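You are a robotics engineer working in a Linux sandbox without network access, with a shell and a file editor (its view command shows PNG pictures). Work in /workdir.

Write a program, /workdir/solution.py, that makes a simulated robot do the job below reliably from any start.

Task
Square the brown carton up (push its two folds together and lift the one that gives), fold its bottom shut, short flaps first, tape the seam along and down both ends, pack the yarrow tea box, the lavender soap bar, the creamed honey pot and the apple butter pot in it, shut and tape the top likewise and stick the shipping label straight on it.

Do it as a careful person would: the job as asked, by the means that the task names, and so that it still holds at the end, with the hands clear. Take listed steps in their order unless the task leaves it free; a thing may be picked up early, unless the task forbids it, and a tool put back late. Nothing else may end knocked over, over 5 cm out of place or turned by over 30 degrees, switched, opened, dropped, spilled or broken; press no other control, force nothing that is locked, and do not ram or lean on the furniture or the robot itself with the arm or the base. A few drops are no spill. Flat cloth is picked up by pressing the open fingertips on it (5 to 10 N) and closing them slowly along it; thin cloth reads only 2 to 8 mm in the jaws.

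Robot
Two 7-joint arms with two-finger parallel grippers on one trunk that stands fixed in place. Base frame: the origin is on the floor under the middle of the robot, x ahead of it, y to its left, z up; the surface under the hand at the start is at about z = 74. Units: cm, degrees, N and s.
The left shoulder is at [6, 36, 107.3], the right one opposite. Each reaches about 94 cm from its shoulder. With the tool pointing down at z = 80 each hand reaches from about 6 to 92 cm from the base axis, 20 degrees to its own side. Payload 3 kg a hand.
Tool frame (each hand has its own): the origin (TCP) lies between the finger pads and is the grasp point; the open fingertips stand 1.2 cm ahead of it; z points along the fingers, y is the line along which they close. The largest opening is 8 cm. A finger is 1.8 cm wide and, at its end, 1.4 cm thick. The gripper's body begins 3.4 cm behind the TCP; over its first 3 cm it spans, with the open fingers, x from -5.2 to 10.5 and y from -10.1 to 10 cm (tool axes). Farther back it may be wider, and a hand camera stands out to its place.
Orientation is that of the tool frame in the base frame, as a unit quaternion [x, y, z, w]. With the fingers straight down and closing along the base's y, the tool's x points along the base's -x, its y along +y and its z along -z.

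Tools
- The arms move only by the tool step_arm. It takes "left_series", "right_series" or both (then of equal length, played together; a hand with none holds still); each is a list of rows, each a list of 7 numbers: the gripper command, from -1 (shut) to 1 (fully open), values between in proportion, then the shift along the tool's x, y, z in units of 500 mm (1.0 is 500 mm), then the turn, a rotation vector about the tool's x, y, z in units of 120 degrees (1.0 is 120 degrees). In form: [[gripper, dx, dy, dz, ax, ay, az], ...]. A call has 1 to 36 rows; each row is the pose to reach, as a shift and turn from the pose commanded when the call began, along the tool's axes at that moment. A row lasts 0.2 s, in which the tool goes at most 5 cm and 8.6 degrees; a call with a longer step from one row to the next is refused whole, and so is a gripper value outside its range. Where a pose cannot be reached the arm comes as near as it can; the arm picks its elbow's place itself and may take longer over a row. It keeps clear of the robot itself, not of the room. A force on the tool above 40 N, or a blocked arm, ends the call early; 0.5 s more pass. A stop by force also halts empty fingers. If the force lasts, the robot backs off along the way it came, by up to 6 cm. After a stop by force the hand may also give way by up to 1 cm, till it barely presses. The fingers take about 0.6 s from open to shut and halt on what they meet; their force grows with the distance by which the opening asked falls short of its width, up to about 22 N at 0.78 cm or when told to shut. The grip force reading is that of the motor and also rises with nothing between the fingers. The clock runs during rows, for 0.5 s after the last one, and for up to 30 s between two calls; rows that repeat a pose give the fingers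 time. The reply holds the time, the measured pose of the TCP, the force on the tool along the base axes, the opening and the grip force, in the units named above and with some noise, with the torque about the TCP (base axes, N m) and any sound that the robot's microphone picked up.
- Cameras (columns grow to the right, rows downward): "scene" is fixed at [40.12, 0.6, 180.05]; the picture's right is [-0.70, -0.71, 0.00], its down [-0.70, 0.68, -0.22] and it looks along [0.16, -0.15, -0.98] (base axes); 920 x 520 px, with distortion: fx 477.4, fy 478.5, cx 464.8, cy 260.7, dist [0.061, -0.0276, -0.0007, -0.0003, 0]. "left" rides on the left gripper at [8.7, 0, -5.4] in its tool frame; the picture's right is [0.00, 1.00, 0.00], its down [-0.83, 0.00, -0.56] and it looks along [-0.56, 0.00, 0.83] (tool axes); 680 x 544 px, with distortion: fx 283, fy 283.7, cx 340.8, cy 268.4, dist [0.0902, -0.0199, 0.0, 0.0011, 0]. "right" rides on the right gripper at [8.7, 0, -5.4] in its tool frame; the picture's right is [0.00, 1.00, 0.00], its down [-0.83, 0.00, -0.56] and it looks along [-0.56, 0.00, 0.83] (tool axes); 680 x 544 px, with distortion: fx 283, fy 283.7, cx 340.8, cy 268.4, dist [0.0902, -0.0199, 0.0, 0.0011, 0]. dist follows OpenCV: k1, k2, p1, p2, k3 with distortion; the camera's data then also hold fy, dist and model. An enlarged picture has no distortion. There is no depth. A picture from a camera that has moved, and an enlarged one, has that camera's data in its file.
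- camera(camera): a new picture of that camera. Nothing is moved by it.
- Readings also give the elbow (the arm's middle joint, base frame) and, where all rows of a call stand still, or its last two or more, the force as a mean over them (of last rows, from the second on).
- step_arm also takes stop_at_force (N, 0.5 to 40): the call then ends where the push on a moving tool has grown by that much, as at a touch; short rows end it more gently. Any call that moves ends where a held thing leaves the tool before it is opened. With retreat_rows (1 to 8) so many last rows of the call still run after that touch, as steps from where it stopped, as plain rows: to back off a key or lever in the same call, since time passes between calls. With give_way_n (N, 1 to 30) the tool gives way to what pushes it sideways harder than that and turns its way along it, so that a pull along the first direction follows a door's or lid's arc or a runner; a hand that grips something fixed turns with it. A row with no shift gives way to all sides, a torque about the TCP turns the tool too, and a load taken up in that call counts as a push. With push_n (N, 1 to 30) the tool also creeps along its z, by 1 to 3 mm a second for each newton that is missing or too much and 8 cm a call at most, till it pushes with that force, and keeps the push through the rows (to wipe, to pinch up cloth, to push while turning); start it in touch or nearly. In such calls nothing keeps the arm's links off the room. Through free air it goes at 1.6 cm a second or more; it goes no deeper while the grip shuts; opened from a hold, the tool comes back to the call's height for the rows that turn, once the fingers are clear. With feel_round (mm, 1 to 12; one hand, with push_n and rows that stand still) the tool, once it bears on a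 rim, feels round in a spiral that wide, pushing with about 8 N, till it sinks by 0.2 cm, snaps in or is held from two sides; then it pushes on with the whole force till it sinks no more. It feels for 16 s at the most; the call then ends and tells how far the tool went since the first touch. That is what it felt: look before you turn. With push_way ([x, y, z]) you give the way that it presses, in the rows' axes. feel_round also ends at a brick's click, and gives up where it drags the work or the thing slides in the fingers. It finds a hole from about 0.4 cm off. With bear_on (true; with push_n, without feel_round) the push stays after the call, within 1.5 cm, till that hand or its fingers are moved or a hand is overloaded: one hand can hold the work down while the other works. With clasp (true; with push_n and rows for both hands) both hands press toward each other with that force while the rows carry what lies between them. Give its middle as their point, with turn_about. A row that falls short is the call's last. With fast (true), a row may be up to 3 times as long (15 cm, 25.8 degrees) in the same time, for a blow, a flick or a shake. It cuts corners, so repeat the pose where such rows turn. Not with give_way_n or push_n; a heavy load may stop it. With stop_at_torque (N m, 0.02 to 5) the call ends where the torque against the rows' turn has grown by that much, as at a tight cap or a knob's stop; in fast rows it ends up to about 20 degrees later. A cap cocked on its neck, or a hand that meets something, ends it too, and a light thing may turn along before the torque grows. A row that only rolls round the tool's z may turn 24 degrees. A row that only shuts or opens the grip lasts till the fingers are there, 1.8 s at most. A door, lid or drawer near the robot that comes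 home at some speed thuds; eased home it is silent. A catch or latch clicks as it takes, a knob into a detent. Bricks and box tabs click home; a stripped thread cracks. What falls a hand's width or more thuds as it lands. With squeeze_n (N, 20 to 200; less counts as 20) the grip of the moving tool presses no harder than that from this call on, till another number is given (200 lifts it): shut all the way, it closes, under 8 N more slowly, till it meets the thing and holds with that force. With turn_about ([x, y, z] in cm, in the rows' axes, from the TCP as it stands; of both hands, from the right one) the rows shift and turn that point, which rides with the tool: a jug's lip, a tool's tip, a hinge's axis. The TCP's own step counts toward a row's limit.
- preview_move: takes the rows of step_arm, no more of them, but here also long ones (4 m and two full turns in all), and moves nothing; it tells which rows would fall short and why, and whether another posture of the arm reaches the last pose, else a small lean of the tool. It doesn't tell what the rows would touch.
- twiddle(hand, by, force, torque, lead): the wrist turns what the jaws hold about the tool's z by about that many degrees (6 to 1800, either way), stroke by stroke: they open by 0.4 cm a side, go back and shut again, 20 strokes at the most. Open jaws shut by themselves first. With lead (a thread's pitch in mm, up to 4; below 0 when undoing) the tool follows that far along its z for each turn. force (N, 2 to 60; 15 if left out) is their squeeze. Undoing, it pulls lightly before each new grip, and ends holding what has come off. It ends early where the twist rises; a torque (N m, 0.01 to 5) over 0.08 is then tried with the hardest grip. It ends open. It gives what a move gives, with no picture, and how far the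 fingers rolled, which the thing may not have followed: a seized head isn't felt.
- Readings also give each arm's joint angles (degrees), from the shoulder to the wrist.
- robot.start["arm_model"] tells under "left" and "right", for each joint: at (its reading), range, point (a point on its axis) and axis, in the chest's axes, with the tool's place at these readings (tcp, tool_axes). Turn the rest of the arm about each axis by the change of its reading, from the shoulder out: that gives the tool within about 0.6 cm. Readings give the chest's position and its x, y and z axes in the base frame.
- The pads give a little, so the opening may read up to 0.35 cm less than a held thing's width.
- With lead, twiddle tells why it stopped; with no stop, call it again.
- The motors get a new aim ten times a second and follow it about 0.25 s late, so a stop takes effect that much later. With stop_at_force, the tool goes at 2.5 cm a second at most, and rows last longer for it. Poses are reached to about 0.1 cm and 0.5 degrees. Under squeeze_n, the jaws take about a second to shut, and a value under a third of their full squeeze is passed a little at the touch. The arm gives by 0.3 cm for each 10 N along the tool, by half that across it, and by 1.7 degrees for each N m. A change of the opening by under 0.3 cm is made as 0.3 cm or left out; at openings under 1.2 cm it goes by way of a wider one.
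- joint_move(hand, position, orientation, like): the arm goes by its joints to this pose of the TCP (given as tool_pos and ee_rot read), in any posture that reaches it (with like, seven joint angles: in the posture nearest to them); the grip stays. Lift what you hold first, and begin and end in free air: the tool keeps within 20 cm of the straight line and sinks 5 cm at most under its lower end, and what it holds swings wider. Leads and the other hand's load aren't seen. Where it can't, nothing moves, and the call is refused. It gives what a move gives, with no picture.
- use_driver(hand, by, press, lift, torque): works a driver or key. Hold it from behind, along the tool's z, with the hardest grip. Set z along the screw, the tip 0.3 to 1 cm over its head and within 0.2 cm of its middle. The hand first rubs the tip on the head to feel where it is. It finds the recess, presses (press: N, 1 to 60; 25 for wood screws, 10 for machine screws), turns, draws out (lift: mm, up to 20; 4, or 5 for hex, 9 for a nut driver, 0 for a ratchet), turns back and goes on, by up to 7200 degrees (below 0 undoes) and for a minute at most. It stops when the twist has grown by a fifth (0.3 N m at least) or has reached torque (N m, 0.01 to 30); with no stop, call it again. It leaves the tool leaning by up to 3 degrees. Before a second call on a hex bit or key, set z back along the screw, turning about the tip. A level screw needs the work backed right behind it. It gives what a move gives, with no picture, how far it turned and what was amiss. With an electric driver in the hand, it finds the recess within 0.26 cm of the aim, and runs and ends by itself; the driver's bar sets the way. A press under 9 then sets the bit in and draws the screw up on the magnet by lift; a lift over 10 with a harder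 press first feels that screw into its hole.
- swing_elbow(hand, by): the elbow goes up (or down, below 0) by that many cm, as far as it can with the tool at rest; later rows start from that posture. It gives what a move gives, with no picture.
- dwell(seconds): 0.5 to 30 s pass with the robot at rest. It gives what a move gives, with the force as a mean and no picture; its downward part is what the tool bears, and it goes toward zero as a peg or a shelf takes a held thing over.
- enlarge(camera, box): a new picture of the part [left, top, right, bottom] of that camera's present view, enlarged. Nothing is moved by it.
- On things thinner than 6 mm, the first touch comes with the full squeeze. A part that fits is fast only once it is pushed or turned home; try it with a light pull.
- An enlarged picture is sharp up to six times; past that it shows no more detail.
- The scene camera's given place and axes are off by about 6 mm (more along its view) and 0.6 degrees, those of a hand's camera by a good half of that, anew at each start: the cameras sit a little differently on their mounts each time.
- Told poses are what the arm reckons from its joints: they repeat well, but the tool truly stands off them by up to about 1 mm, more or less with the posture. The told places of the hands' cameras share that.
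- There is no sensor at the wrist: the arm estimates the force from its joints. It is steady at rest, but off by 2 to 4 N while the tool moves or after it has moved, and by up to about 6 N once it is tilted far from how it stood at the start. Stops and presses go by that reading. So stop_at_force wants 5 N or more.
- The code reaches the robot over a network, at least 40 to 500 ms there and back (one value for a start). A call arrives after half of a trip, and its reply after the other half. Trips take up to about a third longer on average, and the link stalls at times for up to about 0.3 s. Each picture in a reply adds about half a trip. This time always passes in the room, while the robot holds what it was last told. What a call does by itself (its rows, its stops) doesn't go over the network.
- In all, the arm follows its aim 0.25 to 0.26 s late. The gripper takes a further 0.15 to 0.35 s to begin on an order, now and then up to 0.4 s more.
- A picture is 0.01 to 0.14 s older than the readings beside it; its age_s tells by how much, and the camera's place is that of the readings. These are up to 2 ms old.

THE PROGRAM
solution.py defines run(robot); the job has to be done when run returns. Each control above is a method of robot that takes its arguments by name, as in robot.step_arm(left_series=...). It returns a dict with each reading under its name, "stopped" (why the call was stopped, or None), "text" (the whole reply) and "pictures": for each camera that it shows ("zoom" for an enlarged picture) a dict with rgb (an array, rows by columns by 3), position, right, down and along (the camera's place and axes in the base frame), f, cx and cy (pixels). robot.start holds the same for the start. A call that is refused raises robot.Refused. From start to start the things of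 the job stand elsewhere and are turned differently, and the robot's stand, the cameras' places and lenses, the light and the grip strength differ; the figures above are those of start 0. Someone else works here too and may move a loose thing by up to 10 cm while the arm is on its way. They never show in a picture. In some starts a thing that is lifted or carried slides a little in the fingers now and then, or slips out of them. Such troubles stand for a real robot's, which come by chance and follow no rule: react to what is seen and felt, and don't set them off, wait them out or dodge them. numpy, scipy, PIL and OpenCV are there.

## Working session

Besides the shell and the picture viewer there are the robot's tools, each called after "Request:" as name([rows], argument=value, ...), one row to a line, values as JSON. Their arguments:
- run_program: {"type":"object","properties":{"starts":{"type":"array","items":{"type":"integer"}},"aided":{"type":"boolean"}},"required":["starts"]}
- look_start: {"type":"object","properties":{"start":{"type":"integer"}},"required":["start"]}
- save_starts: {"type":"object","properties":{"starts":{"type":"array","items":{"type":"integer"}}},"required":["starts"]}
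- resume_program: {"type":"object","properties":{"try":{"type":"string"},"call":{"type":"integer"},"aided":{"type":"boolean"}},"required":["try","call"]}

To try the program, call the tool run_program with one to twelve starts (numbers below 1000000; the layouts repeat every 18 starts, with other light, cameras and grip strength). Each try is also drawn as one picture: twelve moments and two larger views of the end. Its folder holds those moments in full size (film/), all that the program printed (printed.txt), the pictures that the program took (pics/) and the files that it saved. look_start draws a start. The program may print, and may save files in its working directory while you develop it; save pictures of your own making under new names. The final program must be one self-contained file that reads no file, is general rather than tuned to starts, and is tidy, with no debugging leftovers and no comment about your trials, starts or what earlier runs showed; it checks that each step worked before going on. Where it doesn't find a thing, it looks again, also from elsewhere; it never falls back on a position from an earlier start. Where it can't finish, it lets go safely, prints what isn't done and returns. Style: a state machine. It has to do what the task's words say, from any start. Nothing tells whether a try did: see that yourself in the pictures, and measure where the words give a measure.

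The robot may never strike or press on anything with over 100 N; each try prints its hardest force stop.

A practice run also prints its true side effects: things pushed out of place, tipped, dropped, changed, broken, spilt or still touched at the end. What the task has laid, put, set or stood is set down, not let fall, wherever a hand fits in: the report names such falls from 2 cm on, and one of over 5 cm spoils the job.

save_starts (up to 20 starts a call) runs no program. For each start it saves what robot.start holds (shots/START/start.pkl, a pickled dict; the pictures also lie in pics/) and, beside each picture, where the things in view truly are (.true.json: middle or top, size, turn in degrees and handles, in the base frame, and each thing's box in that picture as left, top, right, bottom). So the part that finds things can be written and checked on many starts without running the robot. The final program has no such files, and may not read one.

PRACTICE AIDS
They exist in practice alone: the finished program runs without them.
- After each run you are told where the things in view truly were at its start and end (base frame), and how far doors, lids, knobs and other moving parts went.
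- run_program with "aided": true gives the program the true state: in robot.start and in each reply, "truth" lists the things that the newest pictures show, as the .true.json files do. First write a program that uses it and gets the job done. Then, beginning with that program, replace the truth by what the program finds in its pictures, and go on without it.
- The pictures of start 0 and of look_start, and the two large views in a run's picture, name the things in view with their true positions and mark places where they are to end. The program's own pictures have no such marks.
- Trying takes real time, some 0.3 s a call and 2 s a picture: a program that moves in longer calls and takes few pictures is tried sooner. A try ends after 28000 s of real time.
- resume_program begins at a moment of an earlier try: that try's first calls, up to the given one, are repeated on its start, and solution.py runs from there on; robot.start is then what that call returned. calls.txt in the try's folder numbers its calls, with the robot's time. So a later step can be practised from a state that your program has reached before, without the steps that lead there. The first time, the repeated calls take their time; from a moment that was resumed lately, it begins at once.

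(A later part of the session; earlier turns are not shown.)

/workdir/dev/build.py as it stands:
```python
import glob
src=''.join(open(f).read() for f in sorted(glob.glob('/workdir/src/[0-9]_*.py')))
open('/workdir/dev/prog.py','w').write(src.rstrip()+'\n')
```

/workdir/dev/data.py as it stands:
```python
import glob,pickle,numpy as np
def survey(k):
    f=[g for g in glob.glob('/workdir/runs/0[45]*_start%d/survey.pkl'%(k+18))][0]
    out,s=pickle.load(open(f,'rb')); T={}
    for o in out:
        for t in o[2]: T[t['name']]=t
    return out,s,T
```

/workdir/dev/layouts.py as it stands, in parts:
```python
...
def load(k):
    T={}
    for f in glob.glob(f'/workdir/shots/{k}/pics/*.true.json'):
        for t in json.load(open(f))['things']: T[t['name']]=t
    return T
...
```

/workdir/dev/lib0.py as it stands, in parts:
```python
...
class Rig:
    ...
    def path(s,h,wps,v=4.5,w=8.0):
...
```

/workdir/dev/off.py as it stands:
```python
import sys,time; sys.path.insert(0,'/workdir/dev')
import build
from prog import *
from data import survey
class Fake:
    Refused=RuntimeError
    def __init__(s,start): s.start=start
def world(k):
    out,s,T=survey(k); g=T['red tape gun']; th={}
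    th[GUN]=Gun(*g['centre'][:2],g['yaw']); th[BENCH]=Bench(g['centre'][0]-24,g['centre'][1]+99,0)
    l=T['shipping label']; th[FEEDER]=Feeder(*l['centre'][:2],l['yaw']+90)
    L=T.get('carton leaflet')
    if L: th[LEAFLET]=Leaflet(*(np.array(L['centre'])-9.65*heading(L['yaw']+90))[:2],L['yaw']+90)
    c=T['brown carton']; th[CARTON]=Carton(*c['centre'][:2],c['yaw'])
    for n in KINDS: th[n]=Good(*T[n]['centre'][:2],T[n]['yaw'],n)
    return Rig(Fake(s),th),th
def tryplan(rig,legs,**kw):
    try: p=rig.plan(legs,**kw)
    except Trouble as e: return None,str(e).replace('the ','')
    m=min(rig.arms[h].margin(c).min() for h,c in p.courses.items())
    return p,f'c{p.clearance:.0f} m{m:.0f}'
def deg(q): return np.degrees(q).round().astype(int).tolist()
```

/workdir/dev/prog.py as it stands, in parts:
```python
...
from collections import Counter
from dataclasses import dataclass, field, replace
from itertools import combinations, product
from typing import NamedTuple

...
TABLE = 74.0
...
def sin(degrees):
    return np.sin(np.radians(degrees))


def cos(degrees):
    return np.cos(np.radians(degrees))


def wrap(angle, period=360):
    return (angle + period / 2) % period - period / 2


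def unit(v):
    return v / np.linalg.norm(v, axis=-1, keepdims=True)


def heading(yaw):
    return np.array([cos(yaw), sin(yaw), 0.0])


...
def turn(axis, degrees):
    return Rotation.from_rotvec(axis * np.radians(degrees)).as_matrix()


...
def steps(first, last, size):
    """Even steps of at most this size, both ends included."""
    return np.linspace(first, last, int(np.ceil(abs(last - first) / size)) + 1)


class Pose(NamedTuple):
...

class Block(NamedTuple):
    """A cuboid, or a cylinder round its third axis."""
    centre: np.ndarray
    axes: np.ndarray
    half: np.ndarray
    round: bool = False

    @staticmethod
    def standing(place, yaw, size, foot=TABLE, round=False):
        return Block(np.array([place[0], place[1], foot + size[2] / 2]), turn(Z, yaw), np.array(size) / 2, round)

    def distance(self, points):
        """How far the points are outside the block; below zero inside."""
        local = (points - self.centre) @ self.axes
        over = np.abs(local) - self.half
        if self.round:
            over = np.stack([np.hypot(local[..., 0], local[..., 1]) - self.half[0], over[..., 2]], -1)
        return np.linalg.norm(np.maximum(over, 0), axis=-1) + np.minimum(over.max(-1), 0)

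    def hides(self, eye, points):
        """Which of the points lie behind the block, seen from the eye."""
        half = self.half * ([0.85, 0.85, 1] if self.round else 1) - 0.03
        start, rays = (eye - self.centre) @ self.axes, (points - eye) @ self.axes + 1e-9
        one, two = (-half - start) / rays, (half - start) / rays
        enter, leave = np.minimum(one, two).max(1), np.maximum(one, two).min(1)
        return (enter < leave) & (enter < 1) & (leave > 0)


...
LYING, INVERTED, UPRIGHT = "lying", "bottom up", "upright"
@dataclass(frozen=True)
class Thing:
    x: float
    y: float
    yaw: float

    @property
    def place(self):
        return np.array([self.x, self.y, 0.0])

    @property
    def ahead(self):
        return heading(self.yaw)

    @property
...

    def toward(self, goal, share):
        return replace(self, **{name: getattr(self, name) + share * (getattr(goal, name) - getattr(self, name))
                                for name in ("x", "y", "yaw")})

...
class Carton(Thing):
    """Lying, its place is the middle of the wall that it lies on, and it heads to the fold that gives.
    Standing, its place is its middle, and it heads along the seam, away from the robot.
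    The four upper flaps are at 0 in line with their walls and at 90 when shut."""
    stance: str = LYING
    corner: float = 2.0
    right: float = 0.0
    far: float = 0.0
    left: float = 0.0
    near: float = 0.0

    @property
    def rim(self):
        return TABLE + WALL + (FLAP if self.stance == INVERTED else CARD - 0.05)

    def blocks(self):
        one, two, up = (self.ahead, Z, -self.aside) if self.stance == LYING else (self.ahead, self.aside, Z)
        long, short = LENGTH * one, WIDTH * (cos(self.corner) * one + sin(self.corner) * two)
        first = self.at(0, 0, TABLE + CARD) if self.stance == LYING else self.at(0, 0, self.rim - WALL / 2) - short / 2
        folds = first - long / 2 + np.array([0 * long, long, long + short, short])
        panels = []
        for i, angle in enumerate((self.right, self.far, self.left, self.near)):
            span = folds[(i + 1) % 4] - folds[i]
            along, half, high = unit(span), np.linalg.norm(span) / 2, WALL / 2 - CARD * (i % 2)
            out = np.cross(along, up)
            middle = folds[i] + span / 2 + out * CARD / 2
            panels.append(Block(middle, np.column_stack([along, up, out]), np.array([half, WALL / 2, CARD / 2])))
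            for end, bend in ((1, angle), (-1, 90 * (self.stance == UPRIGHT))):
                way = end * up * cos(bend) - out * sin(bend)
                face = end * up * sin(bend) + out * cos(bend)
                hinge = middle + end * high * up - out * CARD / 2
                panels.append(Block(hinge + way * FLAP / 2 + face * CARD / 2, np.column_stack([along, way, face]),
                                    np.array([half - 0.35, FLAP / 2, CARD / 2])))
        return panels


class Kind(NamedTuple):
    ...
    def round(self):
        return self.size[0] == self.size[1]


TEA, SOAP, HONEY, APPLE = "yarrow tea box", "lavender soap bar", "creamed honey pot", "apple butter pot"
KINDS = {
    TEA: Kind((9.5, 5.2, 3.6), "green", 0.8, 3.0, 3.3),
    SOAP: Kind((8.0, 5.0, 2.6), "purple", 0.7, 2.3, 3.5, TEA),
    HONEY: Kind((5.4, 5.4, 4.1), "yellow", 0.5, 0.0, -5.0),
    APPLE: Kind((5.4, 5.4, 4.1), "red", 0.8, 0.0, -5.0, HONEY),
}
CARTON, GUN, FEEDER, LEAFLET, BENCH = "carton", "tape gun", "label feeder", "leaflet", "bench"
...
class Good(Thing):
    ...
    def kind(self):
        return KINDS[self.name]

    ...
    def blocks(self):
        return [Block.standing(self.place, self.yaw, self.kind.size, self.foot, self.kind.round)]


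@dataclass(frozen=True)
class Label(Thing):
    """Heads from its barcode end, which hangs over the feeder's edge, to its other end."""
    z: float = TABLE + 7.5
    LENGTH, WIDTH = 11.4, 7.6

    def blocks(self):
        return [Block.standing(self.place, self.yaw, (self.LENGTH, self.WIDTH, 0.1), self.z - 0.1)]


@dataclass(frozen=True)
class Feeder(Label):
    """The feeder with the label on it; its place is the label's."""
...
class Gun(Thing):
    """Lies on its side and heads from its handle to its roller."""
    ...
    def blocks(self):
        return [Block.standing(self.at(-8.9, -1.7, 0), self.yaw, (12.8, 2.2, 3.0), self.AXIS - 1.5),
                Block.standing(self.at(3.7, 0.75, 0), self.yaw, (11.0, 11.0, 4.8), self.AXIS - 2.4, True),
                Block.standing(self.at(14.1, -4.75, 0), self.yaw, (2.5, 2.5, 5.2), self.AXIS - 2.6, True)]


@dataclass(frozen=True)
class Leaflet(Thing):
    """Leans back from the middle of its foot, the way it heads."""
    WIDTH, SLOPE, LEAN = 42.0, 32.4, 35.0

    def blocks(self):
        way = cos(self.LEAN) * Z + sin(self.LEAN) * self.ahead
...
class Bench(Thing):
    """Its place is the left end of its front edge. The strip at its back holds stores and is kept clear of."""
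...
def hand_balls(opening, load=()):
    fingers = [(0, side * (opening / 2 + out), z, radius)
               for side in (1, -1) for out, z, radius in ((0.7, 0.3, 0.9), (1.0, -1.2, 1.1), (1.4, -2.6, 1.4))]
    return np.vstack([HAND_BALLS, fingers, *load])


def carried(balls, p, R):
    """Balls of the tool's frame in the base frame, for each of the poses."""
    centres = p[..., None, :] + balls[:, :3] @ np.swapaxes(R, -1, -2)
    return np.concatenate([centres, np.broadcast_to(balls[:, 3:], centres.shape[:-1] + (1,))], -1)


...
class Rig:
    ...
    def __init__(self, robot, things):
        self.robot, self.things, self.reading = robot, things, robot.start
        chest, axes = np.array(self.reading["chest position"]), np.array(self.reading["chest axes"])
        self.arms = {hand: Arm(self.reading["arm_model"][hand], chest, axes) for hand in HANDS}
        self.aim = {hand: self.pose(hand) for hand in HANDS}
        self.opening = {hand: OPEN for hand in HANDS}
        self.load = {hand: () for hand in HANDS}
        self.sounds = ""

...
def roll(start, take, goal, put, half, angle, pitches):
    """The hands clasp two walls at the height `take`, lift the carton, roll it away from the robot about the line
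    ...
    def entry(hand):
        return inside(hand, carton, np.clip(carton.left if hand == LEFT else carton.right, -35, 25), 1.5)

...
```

```bash
cd /workdir; python3 - <<'E'
s=open('src/1_base.py').read()
s=s.replace("from dataclasses import dataclass, field, replace\nfrom itertools import combinations, product\n","from dataclasses import dataclass, replace\nfrom functools import lru_cache\nfrom itertools import product\n")
s=s.replace('''class Block(NamedTuple):
''','''@lru_cache
def outline(half, round):
    """Points along the edges of a block of this half size, and the way the edge runs at each."""
    if round:
        rim = np.array([heading(yaw) for yaw in steps(0, 360, 40 / half[0])[1:]])
        return np.vstack([rim * half[0] + end * half[2] * Z for end in (1, -1)]), np.vstack([np.cross(Z, rim)] * 2)
    edges = [(np.roll([along, one * half[i - 2], two * half[i - 1]], i), np.eye(3)[i])
             for i in range(3) if half[i] > 0.6 for one, two in product((1, -1), repeat=2)
             for along in steps(0.4 - half[i], half[i] - 0.4, 0.9)]
    return tuple(map(np.array, zip(*edges)))


class Block(NamedTuple):
''')
s=s.replace('''    def distance(self, points):
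''','''    def edges(self):
        points, ways = outline(tuple(self.half.round(3)), self.round)
        return self.centre + points @ self.axes.T, ways @ self.axes.T

    def distance(self, points):
''')
open('src/1_base.py','w').write(s)

s=open('src/2_things.py').read()
s=s.replace('''class Thing:
    x: float
    y: float
    yaw: float
''','''class Thing:
    x: float
    y: float
    yaw: float
    FITTED = ("x", "y", "yaw")
''')
s=s.replace('''    def toward(self, goal, share):
''','''    def spots(self, aheads, asides, z):
        return np.array([self.at(ahead, aside, z) for ahead, aside in product(aheads, asides)])

    def shapes(self):
        """The blocks whose edges show in a picture."""
        return self.blocks()

    def edges(self):
        return tuple(map(np.vstack, zip(*(block.edges() for block in self.shapes()))))

    def toward(self, goal, share):
''')
s=s.replace('''    near: float = 0.0

''','''    near: float = 0.0
    FLAPS = ("right", "far", "left", "near")

    @property
    def FITTED(self):
        return Thing.FITTED + ("corner",) + (() if self.stance == LYING else self.FLAPS)

    def tint(self):
        return "brown", np.array([block.centre for block in self.blocks()])

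''')
s=s.replace('''        return [Block.standing(self.place, self.yaw, self.kind.size, self.foot, self.kind.round)]
''','''        return [Block.standing(self.place, self.yaw, self.kind.size, self.foot, self.kind.round)]

    def shapes(self):
        length, width, _ = self.kind.size
        if self.kind.round:
            return [Block.standing(self.place, 0, (length, width, 0.1), self.top - 0.1, True)]
        return self.blocks() + [Block.standing(self.place, self.yaw, (length, 0.72 * width, 0.1), self.top - 0.05)]

    def tint(self):
        if self.kind.round:
            return self.kind.colour, np.array([self.at(0, 0, self.top) + 2.2 * heading(yaw) for yaw in range(0, 360, 45)])
        return self.kind.colour, self.spots((-3, -1, 1, 3), np.array([-0.44, 0.44]) * self.kind.size[1], self.top)
''')
s=s.replace('"yellow", 0.5','"light", 0.5')
s=s.replace('''        return [Block.standing(self.place, self.yaw, (self.LENGTH, self.WIDTH, 0.1), self.z - 0.1)]
''','''        return [Block.standing(self.place, self.yaw, (self.LENGTH, self.WIDTH, 0.1), self.z - 0.1)]

    def tint(self):
        return "white", self.spots((-4.5, -1.5, 1.5, 4.5), (-3.3, 3.3), self.z)
''')
s=s.replace('''(2.5, 2.5, 5.2), self.AXIS - 2.6, True)]
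''','''(2.5, 2.5, 5.2), self.AXIS - 2.6, True)]

    def shapes(self):
        return self.blocks() + [Block.standing(self.at(3.7, 0.75, 0), self.yaw, (7.0, 7.0, 0.1), self.AXIS + 2.6, True)]

    def tint(self):
        return "red", np.vstack([self.spots((-14, -11, -8, -5), [-1.7], self.AXIS + 1.5),
                                 self.spots((2, 5.4), (-1, 2.5), self.AXIS + 2.7)])
''')
s=s.replace('''    def blocks(self):
        way = cos(self.LEAN) * Z + sin(self.LEAN) * self.ahead
        back = np.cross(self.aside, way)
        return [Block(self.at(0, 0, TABLE) + way * self.SLOPE / 2 + 4 * back, np.column_stack([self.aside, way, back]),
                      np.array([self.WIDTH / 2, self.SLOPE / 2, 4]))]
''','''    def blocks(self):
        way = cos(self.LEAN) * Z + sin(self.LEAN) * self.ahead
        return [Block(self.at(0, 0, TABLE) + way * self.SLOPE / 2, np.column_stack([self.aside, way, np.cross(self.aside, way)]),
                      np.array([self.WIDTH / 2, self.SLOPE / 2, 0.1]))]

    def tint(self):
        return "white", self.spots([1.5 * sin(self.LEAN)], steps(-19, 19, 4), TABLE + 1.5 * cos(self.LEAN))
''')
open('src/2_things.py','w').write(s)
E
cat > src/3_vision.py <<'E'
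# -------------------------------------------------------------------------------------------- vision

BALL_SURFACE = unit(np.array([point for point in product((-1, 0, 1), repeat=3) if any(point)], float))
BINS = 8


def colour_masks(lab, clear):
    light, hue, chroma = lab[..., 0], np.degrees(np.arctan2(lab[..., 2], lab[..., 1])), np.hypot(lab[..., 1], lab[..., 2])
    brown = (hue > 52) & (hue < 92) & (chroma > 9)
    usual = np.median(light[brown & clear]) if (brown & clear).any() else 50
    return {"brown": brown,
            "red": (hue > 15) & (hue < 50) & (chroma > 20),
            "green": (hue > 112) & (hue < 175) & (chroma > 10),
            "purple": (hue > -80) & (hue < 15) & (chroma > 8),
            "white": (light > 1.15 * usual) & (chroma < 19),
            "light": (light > 1.15 * usual) & ((chroma < 19) | (hue > 78))}


class View:
    """A hand camera's picture without distortion, with its colours, its edges and the parts that the robot covers."""

    def __init__(self, picture, hand, mount, robot_balls):
        self.hand, self.mount = hand, mount
        self.told = Pose(np.array(picture["position"]), np.column_stack([picture[way] for way in ("right", "down", "along")]))
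        self.lens = np.array([[picture["f"], 0, picture["cx"]], [0, picture["fy"], picture["cy"]], [0, 0, 1]])
        rgb, inside = (cv2.undistort(image, self.lens, np.array(picture["dist"]))
                       for image in (picture["rgb"].astype(np.float32) / 255, np.ones(picture["rgb"].shape[:2], np.uint8)))
        for ball in robot_balls:
            pixels, depth = self.project(ball[:3] + 1.15 * ball[3] * BALL_SURFACE)
            if depth.min() > 0.5:
                cv2.fillConvexPoly(inside, cv2.convexHull(pixels.astype(np.int32)), 0)
        self.clear = cv2.erode(inside, np.ones((9, 9)), borderValue=0) > 0
        self.lab = cv2.cvtColor(cv2.GaussianBlur(rgb, (0, 0), 0.9), cv2.COLOR_RGB2Lab)
        self.colours = colour_masks(self.lab, self.clear)
        across, down = (cv2.Sobel(self.lab, -1, *way) * np.float32([1, 1.5, 1.5]) / 8 for way in ((1, 0), (0, 1)))
        self.tensor = np.dstack([(a * b).sum(2) * self.clear for a, b in ((across, across), (across, down), (down, down))])
        self.near_edges = np.array([cv2.GaussianBlur(cv2.dilate(
            self.merit(self.strength(self.tensor, heading(180 * i / BINS)[:2].astype(np.float32))), np.ones((9, 9))), (0, 0), 2)
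            for i in range(BINS)])

    @property
    def camera(self):
        return Pose(self.told.p + self.told.R @ self.mount[:3], self.told.R @ Rotation.from_rotvec(self.mount[3:], degrees=True).as_matrix())

    def project(self, points):
        camera = self.camera
        seen = (points - camera.p) @ (camera.R @ self.lens.T)
        return seen[..., :2] / np.maximum(seen[..., 2:], 0.1), seen[..., 2]

    def on_level(self, pixels, z):
        rays = np.c_[pixels, np.ones(len(pixels))] @ np.linalg.inv(self.lens).T @ self.camera.R.T
        return self.camera.p + rays * (z - self.camera.p[2]) / np.minimum(rays[:, 2:], -0.05)

    def index(self, pixels):
        return tuple(np.clip(pixels[..., i] + 0.5, 0, size - 1).astype(int) for i, size in zip((1, 0), self.clear.shape))

    def sees(self, points, blocks):
        seen, eye = self.clear[self.index(self.project(points)[0])], self.camera.p
        for block in blocks:
            seen[seen] = ~block.hides(eye, points[seen])
        return seen

    def across(self, points, ways):
        """The pixels of the points of an edge, the way across the edge there, and the pixels to a cm."""
        pixels, depth = self.project(points)
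        along = self.project(points + 0.1 * ways)[0] - pixels + 1e-9
        return pixels, unit(along[..., ::-1] * [1, -1]), self.lens[0, 0] / np.maximum(depth, 0.1)

    @staticmethod
    def strength(tensor, normal):
        """How sharply the colour changes across this way, less what it changes along it."""
        a, b = normal[..., 0], normal[..., 1]
        across = tensor[..., 0] * a * a + 2 * tensor[..., 1] * a * b + tensor[..., 2] * b * b
        return np.sqrt(np.maximum(across - 4 * (tensor[..., 0] + tensor[..., 2] - across), 0))

    @staticmethod
    def merit(strength):
        return np.clip((strength - 0.5) / (strength + 1.0) * 1.3, 0, 1)

    def nearest_edges(self, points, ways, reach):
        """For each point, the best edge of the picture within reach: its pixel, the way across it and its merit."""
        pixels, normals, scale = self.across(points, ways)
        shares = np.linspace(-1, 1, 21)
        line = (pixels[:, None] + shares[:, None] * (normals * (reach * scale + 1)[:, None])[:, None]).astype(np.float32)
        strength = self.strength(cv2.remap(self.tensor, line, None, cv2.INTER_LINEAR), normals[:, None])
        peak = (strength[:, 1:-1] >= strength[:, :-2]) & (strength[:, 1:-1] > strength[:, 2:])
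        merit = self.merit(strength[:, 1:-1]) * peak * (1 - 0.7 * shares[1:-1] ** 2)
        return line[np.arange(len(line)), merit.argmax(1) + 1], normals, merit.max(1)

    def share(self, colour, points, spread=3):
        """Which of the points have this colour at or near them."""
        mask = cv2.dilate((self.colours[colour] & self.clear).astype(np.uint8), np.ones((spread, spread)))
        return mask[self.index(self.project(points)[0])]


def matches(thing, views, others, reach):
    """For each view that shows the thing: which of its edge points are in sight, and the picture's edges near them."""
    points, ways = thing.edges()
    for view in views:
        seen = view.sees(points, thing.shapes() + others)
        if seen.any():
            yield view, seen, *view.nearest_edges(points[seen], ways[seen], reach)


def merits(thing, views, others, reach=0.15):
    return np.concatenate([[], *(match[-1] for match in matches(thing, views, others, reach))])


def support(thing, views, others, reach=0.15):
    return (merits(thing, views, others, reach) - 0.25).sum()


def refine(things, views, others, reaches=(0.9, 0.5, 0.25, 0.15), mounts=()):
    """Moves the things, and the cameras on the given mounts, until their edges lie on the pictures' edges."""
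    for reach in reaches:
        found = [list(matches(thing, views, others + [block for other in things if other is not thing for block in other.shapes()], reach))
                 for thing in things]
        start = np.array(mounts)

        def changed(change):
            values = iter(change)
            for mount, was in zip(mounts, start):
                mount[:] = was + [next(values) for _ in was]
            return [replace(thing, **{name: getattr(thing, name) + next(values) * (1 if name in "xy" else 6) for name in thing.FITTED})
                    for thing in things]

        def misses(change):
            parts = [change, 3 * (start.ravel() + change[:start.size])]
            for thing, own in zip(changed(change), found):
                points = thing.edges()[0]
                parts += [((view.project(points[seen])[0] - pixels) * normals).sum(1) * merit for view, seen, pixels, normals, merit in own]
            return np.concatenate(parts)

        count = start.size + sum(len(thing.FITTED) for thing in things)
        things = changed(least_squares(misses, np.zeros(count), loss="soft_l1", f_scale=0.3 + 2 * reach, max_nfev=4).x)
    return things


def candidates(guess, views, far, wide, count):
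    """The places and turns, within these bounds of the guess, where the thing's colour and edges agree best with the views."""
    shifts = np.array([(x, y, 0) for x, y in product(steps(-far[0], far[0], 1.0), steps(-far[1], far[1], 1.0))])
    (points, ways), (colour, spots) = guess.edges(), guess.tint()
    in_sight = [~np.any([block.hides(view.camera.p, points) for block in guess.shapes()], 0) for view in views]
    ranked = []
    for yaw in steps(-wide, wide, 70 / np.linalg.norm((points - guess.place)[:, :2], axis=1).max()):
        R = turn(Z, yaw)
        places = guess.place + shifts
        tinted = np.max([view.share(colour, places[:, None] + (spots - guess.place) @ R.T, 9) for view in views], 0).mean(1)
        places, score = places[tinted > 0.5], 0
        for view, seen in zip(views, in_sight):
            some = np.flatnonzero(seen)[::1 + seen.sum() // 120]
            pixels, normals, _ = view.across(places[:, None] + (points[some] - guess.place) @ R.T, ways[some] @ R.T)
            bins = np.rint(np.arctan2(normals[..., 1], normals[..., 0]) / np.pi * BINS).astype(int) % BINS
            at = view.index(pixels)
            score = score + ((view.near_edges[bins, *at] - 0.3) * view.clear[at]).mean(1)
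        ranked += [(score[i], places[i], yaw) for i in np.argsort(-score)[:60]]
    best = []
    for _, place, yaw in sorted(ranked, key=lambda entry: -entry[0]):
        if len(best) < count and all(np.linalg.norm(place - other.place) > 2.5 or abs(wrap(guess.yaw + yaw - other.yaw)) > 20 for other in best):
            best.append(replace(guess, x=place[0], y=place[1], yaw=guess.yaw + yaw))
    return best


def is_there(thing, views, others):
    """Whether enough of the thing is in sight, with its colour and its edges."""
    colour, spots = thing.tint()
    tinted = np.concatenate([view.share(colour, spots)[view.sees(spots, others)] for view in views])
    merit = merits(thing, views, others)
    return len(tinted) >= len(spots) / 2 and tinted.mean() > 0.5 and len(merit) >= 12 and merit.mean() > 0.35


def locate(guess, views, others, far=(12, 12), wide=30, count=5):
    """The thing as the views show it, or None."""
    fits = [refine([start], views, others)[0] for start in candidates(guess, views, far, wide, count)]
    fits = [fit for fit in fits if is_there(fit, views, others)]
    return max(fits, key=lambda fit: support(fit, views, others), default=None)


def find_bench(views):
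    """The bench, from the red strip along its front edge."""
    strips = []
    for view in views:
        count, labels = cv2.connectedComponents((view.colours["red"] & view.clear).astype(np.uint8))
        for label in np.flatnonzero(np.bincount(labels.ravel())[1:] > 500) + 1:
            points = view.on_level(np.argwhere(labels == label)[:, ::-1], TABLE)
            if np.ptp(points[:, 1]) > 25 and np.std(points[:, 0]) < 3:
                strips.append(points)
    if strips:
        points = np.vstack(strips)
        return Bench(np.percentile(points[:, 0], 2), np.percentile(points[:, 1], 99.8), 0)


E
cat > dev/vis.py <<'E'
import sys,time; sys.path.insert(0,'/workdir/dev')
import build
from prog import *
from data import survey
def views_of(k):
    out,s,T=survey(k); mounts={h:np.zeros(6) for h in HANDS}; V=[]
    for i,(h,pic,tr,pose) in enumerate(out):
        balls=np.vstack([carried(hand_balls(8),np.array(o[3][0]),np.array(o[3][1])) for o in out[i//2*2:i//2*2+2]])
        V.append(View(pic,h,mounts[h],balls))
    return V,mounts,T,s
def draw(view,things,crop=None,scale=1):
    im=(cv2.cvtColor(view.lab,cv2.COLOR_Lab2BGR)*255).clip(0,255).astype(np.uint8); im[~view.clear]//=2
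    im=cv2.resize(im,None,fx=scale,fy=scale,interpolation=cv2.INTER_CUBIC)
    bl=[b for t in things for b in t.shapes()]
    for t in things:
        p,w=t.edges(); s=view.sees(p,bl)
        if not s.any(): continue
        m=view.nearest_edges(p[s],w[s],0.15)[2]
        for q,mm in zip(view.project(p[s])[0],m): cv2.circle(im,tuple(((q+.5)*scale-.5).round().astype(int).tolist()),1,(0,255,0) if mm>.3 else (255,0,255),-1)
    return im
E
cat > /tmp/t.py <<'E'
import sys; sys.path.insert(0,'/workdir/dev')
from vis import *
k=int(sys.argv[1]); t0=time.time(); V,mounts,T,s=views_of(k); print(time.time()-t0)
b=find_bench(V); print(b); th={}
mid=(b.x+30,b.y-57)
for n,g,wide in ((LEAFLET,Leaflet(b.x+40,mid[1],0),40),(GUN,Gun(*mid,0),180),(FEEDER,Feeder(*mid,0),180),*[(n,Good(*mid,0,n),0 if KINDS[n].round else 90) for n in (TEA,SOAP,APPLE,HONEY)],(CARTON,Carton(*mid,-90),50)):
    t0=time.time(); oth=[x for t in th.values() for x in t.shapes()]; f=locate(g,V,oth,(30,57),wide); print(n,f,round(time.time()-t0,1), f and merits(f,V,oth).mean().round(2))
    if f: th[n]=f
ims=[draw(v,list(th.values())) for v in V]
cv2.imwrite('/tmp/m.jpg',np.vstack([np.hstack(ims[:2]),np.hstack(ims[2:])]))
E
python3 /tmp/t.py 11
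```

```text
0.6962976455688477
Bench(x=np.float64(41.885980488429745), y=np.float64(44.47070773400731), yaw=0)
leaflet Leaflet(x=np.float64(83.20796135993015), y=np.float64(-15.990240103393903), yaw=np.float64(6.186373705614181)) 5.0 0.63
tape gun Gun(x=np.float64(65.21721938759607), y=np.float64(-54.60455837391494), yaw=np.float64(10.485414087716169)) 1.8 0.53
label feeder Feeder(x=np.float64(85.36277673029862), y=np.float64(16.612364607150575), yaw=np.float64(15.853968733000164), z=81.5) 6.2 0.45
yarrow tea box Good(x=np.float64(61.972932407046045), y=np.float64(33.33263549249065), yaw=np.float64(-1.7876825243133843), name='yarrow tea box', foot=74.0) 0.4 0.83
lavender soap bar Good(x=np.float64(71.25959713456331), y=np.float64(12.197771122797823), yaw=np.float64(-55.910508483084776), name='lavender soap bar', foot=74.0) 0.4 0.57
apple butter pot Good(x=np.float64(50.584362364362484), y=np.float64(30.877190792659157), yaw=np.float64(0.0), name='apple butter pot', foot=74.0) 0.2 0.79
creamed honey pot Good(x=np.float64(52.259677723927425), y=np.float64(14.253257652044224), yaw=np.float64(0.0), name='creamed honey pot', foot=74.0) 0.2 0.67
carton Carton(x=np.float64(58.8080979579129), y=np.float64(-9.703833331009426), yaw=np.float64(-85.83146619914423), stance='lying', corner=np.float64(2.7503345384736675), right=0.0, far=0.0, left=0.0, near=0.0) 21.5 0.44
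```

View /tmp/m.jpg

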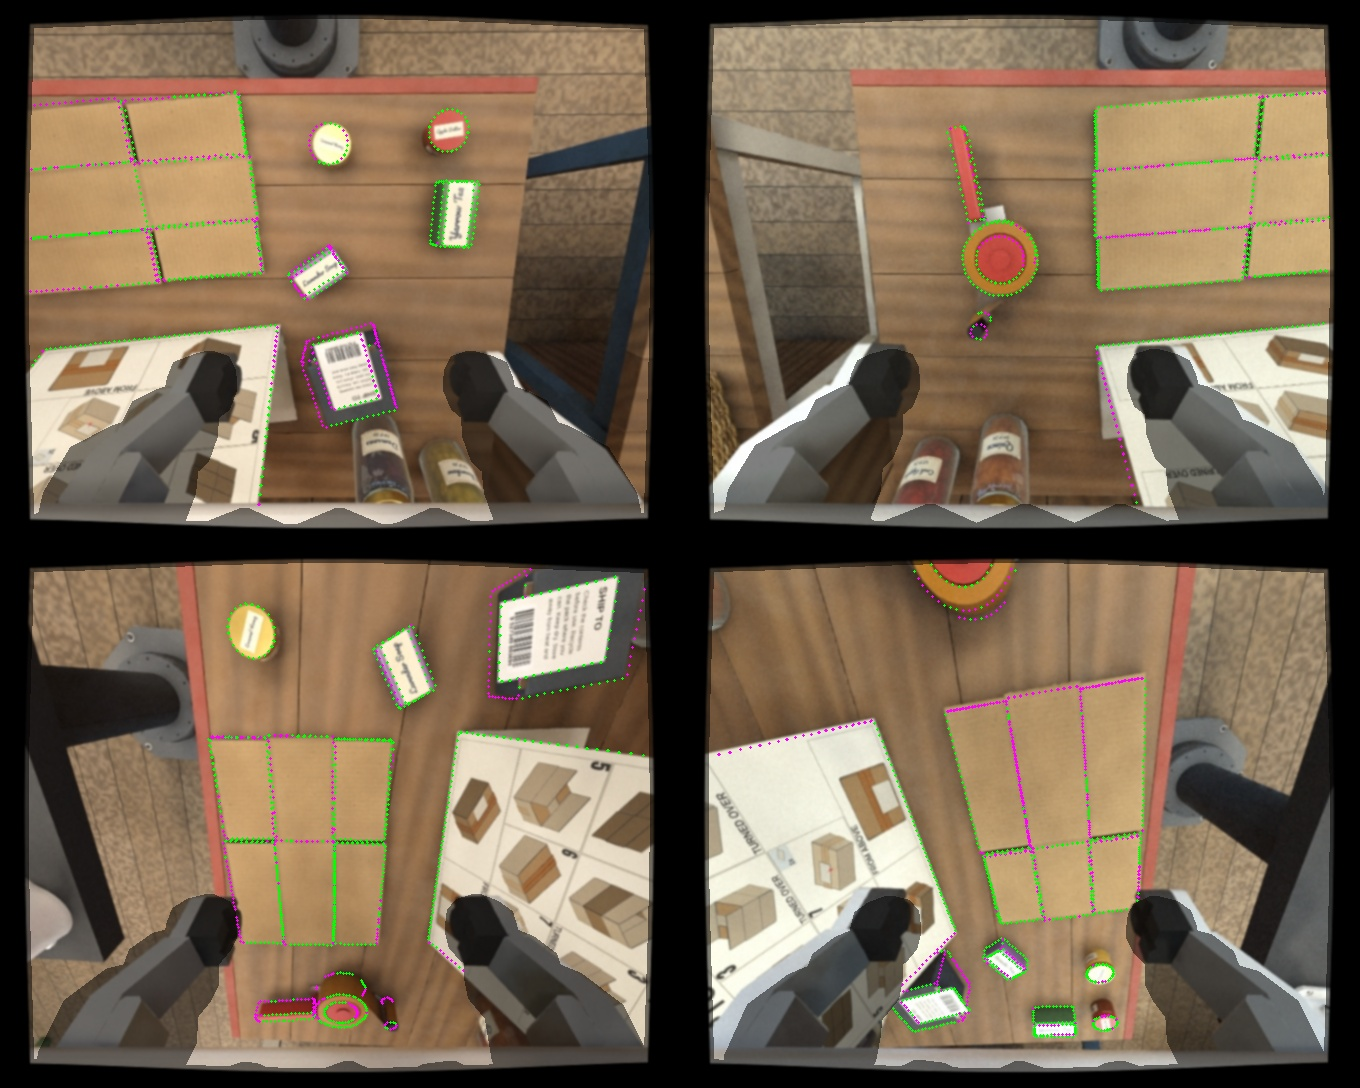

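```bash
cd /workdir; python3 - <<'E'
s=open('src/3_vision.py').read()
s=s.replace("steps(-far[0], far[0], 1.0), steps(-far[1], far[1], 1.0)","steps(-far[0], far[0], 1.25), steps(-far[1], far[1], 1.25)")
s=s.replace("steps(-wide, wide, 70 / np","steps(-wide, wide, 85 / np")
s=s.replace("seen.sum() // 120","seen.sum() // 70")
s=s.replace("""        seen = (points - camera.p) @ (camera.R @ self.lens.T)
""","""        seen = ((points - camera.p).reshape(-1, 3) @ (camera.R @ self.lens.T)).reshape(points.shape)
""")
s=s.replace("""            pixels, normals, _ = view.across(places[:, None] + (points[some] - guess.place) @ R.T, ways[some] @ R.T)
""","""            offsets = (points[some] - guess.place) @ R.T
            pixels, normals, _ = view.across(places[:, None] + offsets, ways[some] @ R.T)
""")
s+='''def survey(views, mounts):
    """Finds the things on the bench, and with their help how the cameras sit on their mounts."""
    bench = find_bench(views)
    if bench is None:
        return {}
    x, y, found = bench.x + 28, bench.y - 57, {}
    searches = [(LEAFLET, Leaflet(x + 14, y, 0), (16, 30), 35), (GUN, Gun(x, y, 0), (26, 57), 180), (FEEDER, Feeder(x + 8, y + 30, 0), (20, 27), 90),
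                *((name, Good(x, y, 0, name), (27, 57), 90 * (not KINDS[name].round)) for name in (TEA, SOAP, APPLE, HONEY)),
                (CARTON, Carton(x - 4, y, -90), (16, 25), 45)]
    for name, guess, far, wide in searches:
        thing = locate(guess, views, [block for other in found.values() for block in other.shapes()], far, wide)
        if thing:
            found[name] = thing
    sharp = [name for name in found if name != LEAFLET]
    hiding = found[LEAFLET].shapes() if LEAFLET in found else []
    found.update(zip(sharp, refine([found[name] for name in sharp], views, hiding, (0.9, 0.6, 0.4, 0.25, 0.15), list(mounts.values()))))
    return {**found, BENCH: bench}


'''
open('src/3_vision.py','w').write(s)
E
sed -i 's/from data import survey$/from data import survey as load_survey/; s/out,s,T=survey(k)/out,s,T=load_survey(k)/' dev/vis.py dev/off.py
cat > dev/tsurvey.py <<'E'
import sys,pickle; sys.path.insert(0,'/workdir/dev')
from vis import *
TN={GUN:('red tape gun',0),FEEDER:('shipping label',90),CARTON:('brown carton',0),LEAFLET:('carton leaflet',90),**{n:(n,0) for n in KINDS}}
for k in map(int,sys.argv[1:]):
    V,mounts,T,s=views_of(k); t0=time.time(); th=survey(V,mounts); row=[]
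    for n,(tn,dy) in TN.items():
        if n not in th: row.append(n[:5]+' MISSING'); continue
        f=th[n]; oth=[x for m,t in th.items() if m not in(n,BENCH) for x in t.shapes()]; q=merits(f,V,oth).mean()
        if tn not in T: row.append(f'{n[:4]} q{q:.2f}'); continue
        c=np.array(T[tn]['centre'])-(9.65*f.ahead if n==LEAFLET else 0); d=f.place-c
        row.append(f"{n[:4]} {d@f.ahead:+.2f} {d@f.aside:+.2f}"+('' if n in(HONEY,APPLE) else f" {wrap(f.yaw-T[tn]['yaw']-dy,180 if n in KINDS else 360):+.1f}")+f" q{q:.2f}")
    g=T['red tape gun']['centre']; print(k,f'{time.time()-t0:.0f}s B{th[BENCH].x-g[0]+24:+.1f} {th[BENCH].y-g[1]-99:+.1f}',' | '.join(row),flush=True)
    pickle.dump((th,mounts),open(f'/tmp/world{k}.pkl','wb'))
E
export OMP_NUM_THREADS=1 OPENBLAS_NUM_THREADS=1; python3 dev/build.py; python3 dev/tsurvey.py 0 1 2 3 4 5 6 7 8 > /tmp/a.txt 2>&1 & sleep 2; OMP_NUM_THREADS=1 OPENBLAS_NUM_THREADS=1 python3 dev/tsurvey.py 9 10 11 12 13 14 15 16 17 > /tmp/b.txt 2>&1; wait; cat /tmp/a.txt /tmp/b.txt
```

```text
0 7s B+1.0 +0.1 tape  MISSING | labe +0.00 -0.17 -0.2 q0.73 | cart +0.21 -0.04 -0.4 q0.57 | leaf q0.62 | yarr -0.08 -0.12 -0.1 q0.88 | lave +0.11 +0.00 +0.4 q0.86 | crea +0.08 -0.06 q0.98 | appl -0.06 -0.07 q0.83
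1 8s B+0.7 -0.4 tape -0.26 +0.06 +0.9 q0.68 | labe -0.14 -0.13 +0.0 q0.68 | cart +0.02 -0.08 +0.4 q0.55 | leaf +0.09 -0.07 +1.0 q0.44 | yarr +0.04 -0.09 -0.5 q0.83 | lave +0.07 -0.05 -0.1 q0.79 | crea +0.01 -0.06 q0.93 | appl +0.08 -0.06 q0.90
2 7s B+0.3 +0.2 tape +0.03 +0.18 +1.2 q0.41 | labe -0.09 +0.02 -0.5 q0.76 | cart -0.12 -0.04 +0.3 q0.53 | leaf +0.59 -0.19 +0.6 q0.35 | yarr -0.02 +0.02 +0.1 q0.84 | lave -0.10 -0.03 +0.3 q0.85 | crea -0.07 -0.00 q0.97 | appl -0.03 +0.01 q0.85
3 8s B+0.8 -0.1 tape -0.13 +0.15 +0.6 q0.63 | labe -0.10 +0.09 +0.0 q0.77 | cart -0.04 -0.11 +0.3 q0.58 | leaf q0.41 | yarr -0.05 +0.05 -0.4 q0.81 | lave -0.07 +0.01 -0.4 q0.78 | crea -0.02 +0.08 q0.98 | appl -0.05 +0.02 q0.87
4 8s B+0.4 -0.2 tape -0.05 +0.14 +0.8 q0.65 | labe +0.03 +0.11 -0.0 q0.79 | cart -0.02 -0.03 -0.4 q0.63 | leaf +0.07 -0.32 +0.1 q0.55 | yarr +0.05 +0.08 +0.0 q0.82 | lave +0.01 +0.04 -0.5 q0.81 | crea +0.07 +0.02 q0.98 | appl +1.70 -0.21 q0.41
5 8s B+0.6 -0.3 tape -0.23 +0.32 -3.8 q0.42 | labe -0.11 -0.06 -0.4 q0.71 | cart +0.11 -0.14 -0.4 q0.58 | leaf q0.56 | yarr -0.05 +0.01 -0.0 q0.88 | lave -0.07 -0.10 -0.2 q0.82 | crea -0.06 -0.05 q0.97 | appl -0.14 -0.09 q0.91
6 8s B+0.3 +0.2 tape -0.11 -0.04 +0.9 q0.71 | labe -0.02 +0.00 -0.2 q0.75 | cart +0.07 +0.02 +0.3 q0.56 | leaf q0.26 | yarr +0.02 -0.06 +0.2 q0.82 | lave -0.03 -0.01 -0.2 q0.82 | crea +0.01 -0.07 q0.97 | appl +0.10 -0.05 q0.85
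7 7s B+0.3 +0.3 tape -0.20 +0.11 +0.7 q0.67 | labe +0.15 +0.01 -0.6 q0.76 | cart -0.03 -0.05 -0.0 q0.54 | leaf q0.58 | yarr +0.11 +0.09 -0.8 q0.83 | laven MISSING | crea +0.06 +0.08 q0.98 | appl +0.07 +0.04 q0.87
8 5s B+0.3 -29.8 tape  MISSING | label MISSING | carto MISSING | leaf +0.11 +0.10 +1.1 q0.36 | yarr -0.36 +0.33 +0.1 q0.82 | laven MISSING | cream MISSING | apple MISSING
9 7s B+0.3 -0.2 tape -0.14 +0.03 +0.8 q0.69 | labe -0.01 -0.08 +0.2 q0.75 | cart +0.12 -0.03 -0.5 q0.56 | leaf q0.69 | yarr -0.01 -0.02 +0.1 q0.76 | lave -0.02 -0.01 +0.1 q0.81 | crea -0.05 -0.00 q0.99 | appl -0.00 -0.06 q0.89
10 8s B+0.4 +0.6 tape -0.22 -0.00 +0.4 q0.65 | labe +0.09 -0.04 +0.1 q0.77 | cart -0.01 -0.06 +0.3 q0.61 | leaf q0.57 | yarr +0.07 +0.06 -0.6 q0.84 | lave +0.09 -0.00 -0.4 q0.83 | crea +0.01 -0.01 q0.94 | appl +0.06 +0.11 q0.84
11 8s B+0.5 +0.1 tape +0.19 -0.02 +0.9 q0.69 | labe -0.02 +0.13 -0.1 q0.71 | cart +0.11 +0.02 -0.1 q0.58 | leaf q0.61 | yarr -0.09 -0.02 -0.2 q0.87 | lave -0.04 +0.01 +0.2 q0.80 | crea -0.02 -0.08 q0.97 | appl -0.15 -0.11 q0.87
12 7s B+0.6 +0.2 tape  MISSING | labe -0.16 +0.04 +0.2 q0.75 | cart -0.06 +0.01 +0.2 q0.52 | leaf +0.03 +0.11 +0.4 q0.54 | yarr -0.04 -0.04 -0.6 q0.86 | lave -0.10 -0.04 -0.0 q0.85 | crea -0.08 -0.10 q0.94 | appl +0.00 -0.06 q0.97
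13 8s B+0.4 +0.2 tape +0.04 +0.25 +1.3 q0.69 | labe -0.20 +0.03 +0.3 q0.75 | cart -0.01 -0.14 +0.7 q0.59 | leaf -0.28 +0.11 +0.3 q0.28 | yarr -0.03 -0.10 +0.5 q0.91 | laven MISSING | cream MISSING | appl -0.09 -0.02 q0.82
14 7s B+0.9 +0.1 tape  MISSING | labe -0.05 +0.03 -0.0 q0.77 | cart -0.03 +0.06 +0.5 q0.55 | leaf q0.48 | yarr +0.03 -0.03 +0.1 q0.90 | lave +0.10 -0.01 +0.3 q0.83 | crea +0.04 -0.03 q0.99 | appl +0.04 -0.01 q0.92
15 7s B+0.6 +0.8 tape +0.05 +0.07 +0.9 q0.69 | labe +0.12 -0.03 -0.4 q0.72 | cart -0.01 +0.06 -0.2 q0.56 | leafl MISSING | yarr +0.03 -0.07 -0.3 q0.86 | lave +0.06 +0.03 -0.9 q0.78 | crea +0.08 +0.02 q0.97 | appl +0.08 -0.05 q0.86
16 8s B+0.3 -0.1 tape -0.12 -0.07 +0.7 q0.68 | labe +0.08 -0.15 +0.4 q0.69 | cart +0.15 -0.04 -0.3 q0.58 | leaf -0.59 -0.18 +0.2 q0.37 | yarr +0.06 +0.03 -0.3 q0.86 | laven MISSING | crea +0.11 -0.02 q0.98 | appl +0.10 +0.06 q0.80
17 5s B+0.7 -29.9 tape -0.12 +0.26 +1.2 q0.46 | label MISSING | carto MISSING | leaf -0.05 -0.14 -0.2 q0.46 | yarr -0.04 -0.11 -0.5 q0.85 | laven MISSING | cream MISSING | apple MISSING
```

```bash
cd /workdir; cat > /tmp/t.py <<'E'
import sys,pickle; sys.path.insert(0,'/workdir/dev')
from vis import *
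ims=[]
for a in sys.argv[1:]:
    k,i=map(int,a.split(':')); V,m,T,s=views_of(k); th,mm=pickle.load(open(f'/tmp/world{k}.pkl','rb'))
    for h in m: m[h][:]=mm[h]
    ims.append(draw(V[i],[t for n,t in th.items() if n!=BENCH]))
cv2.imwrite('/tmp/m.jpg',np.vstack([np.hstack(ims[i:i+2]) for i in range(0,len(ims),2)]))
E
python3 /tmp/t.py 8:0 8:2 4:0 15:1 0:1 13:0
```

```text
(no output)
```

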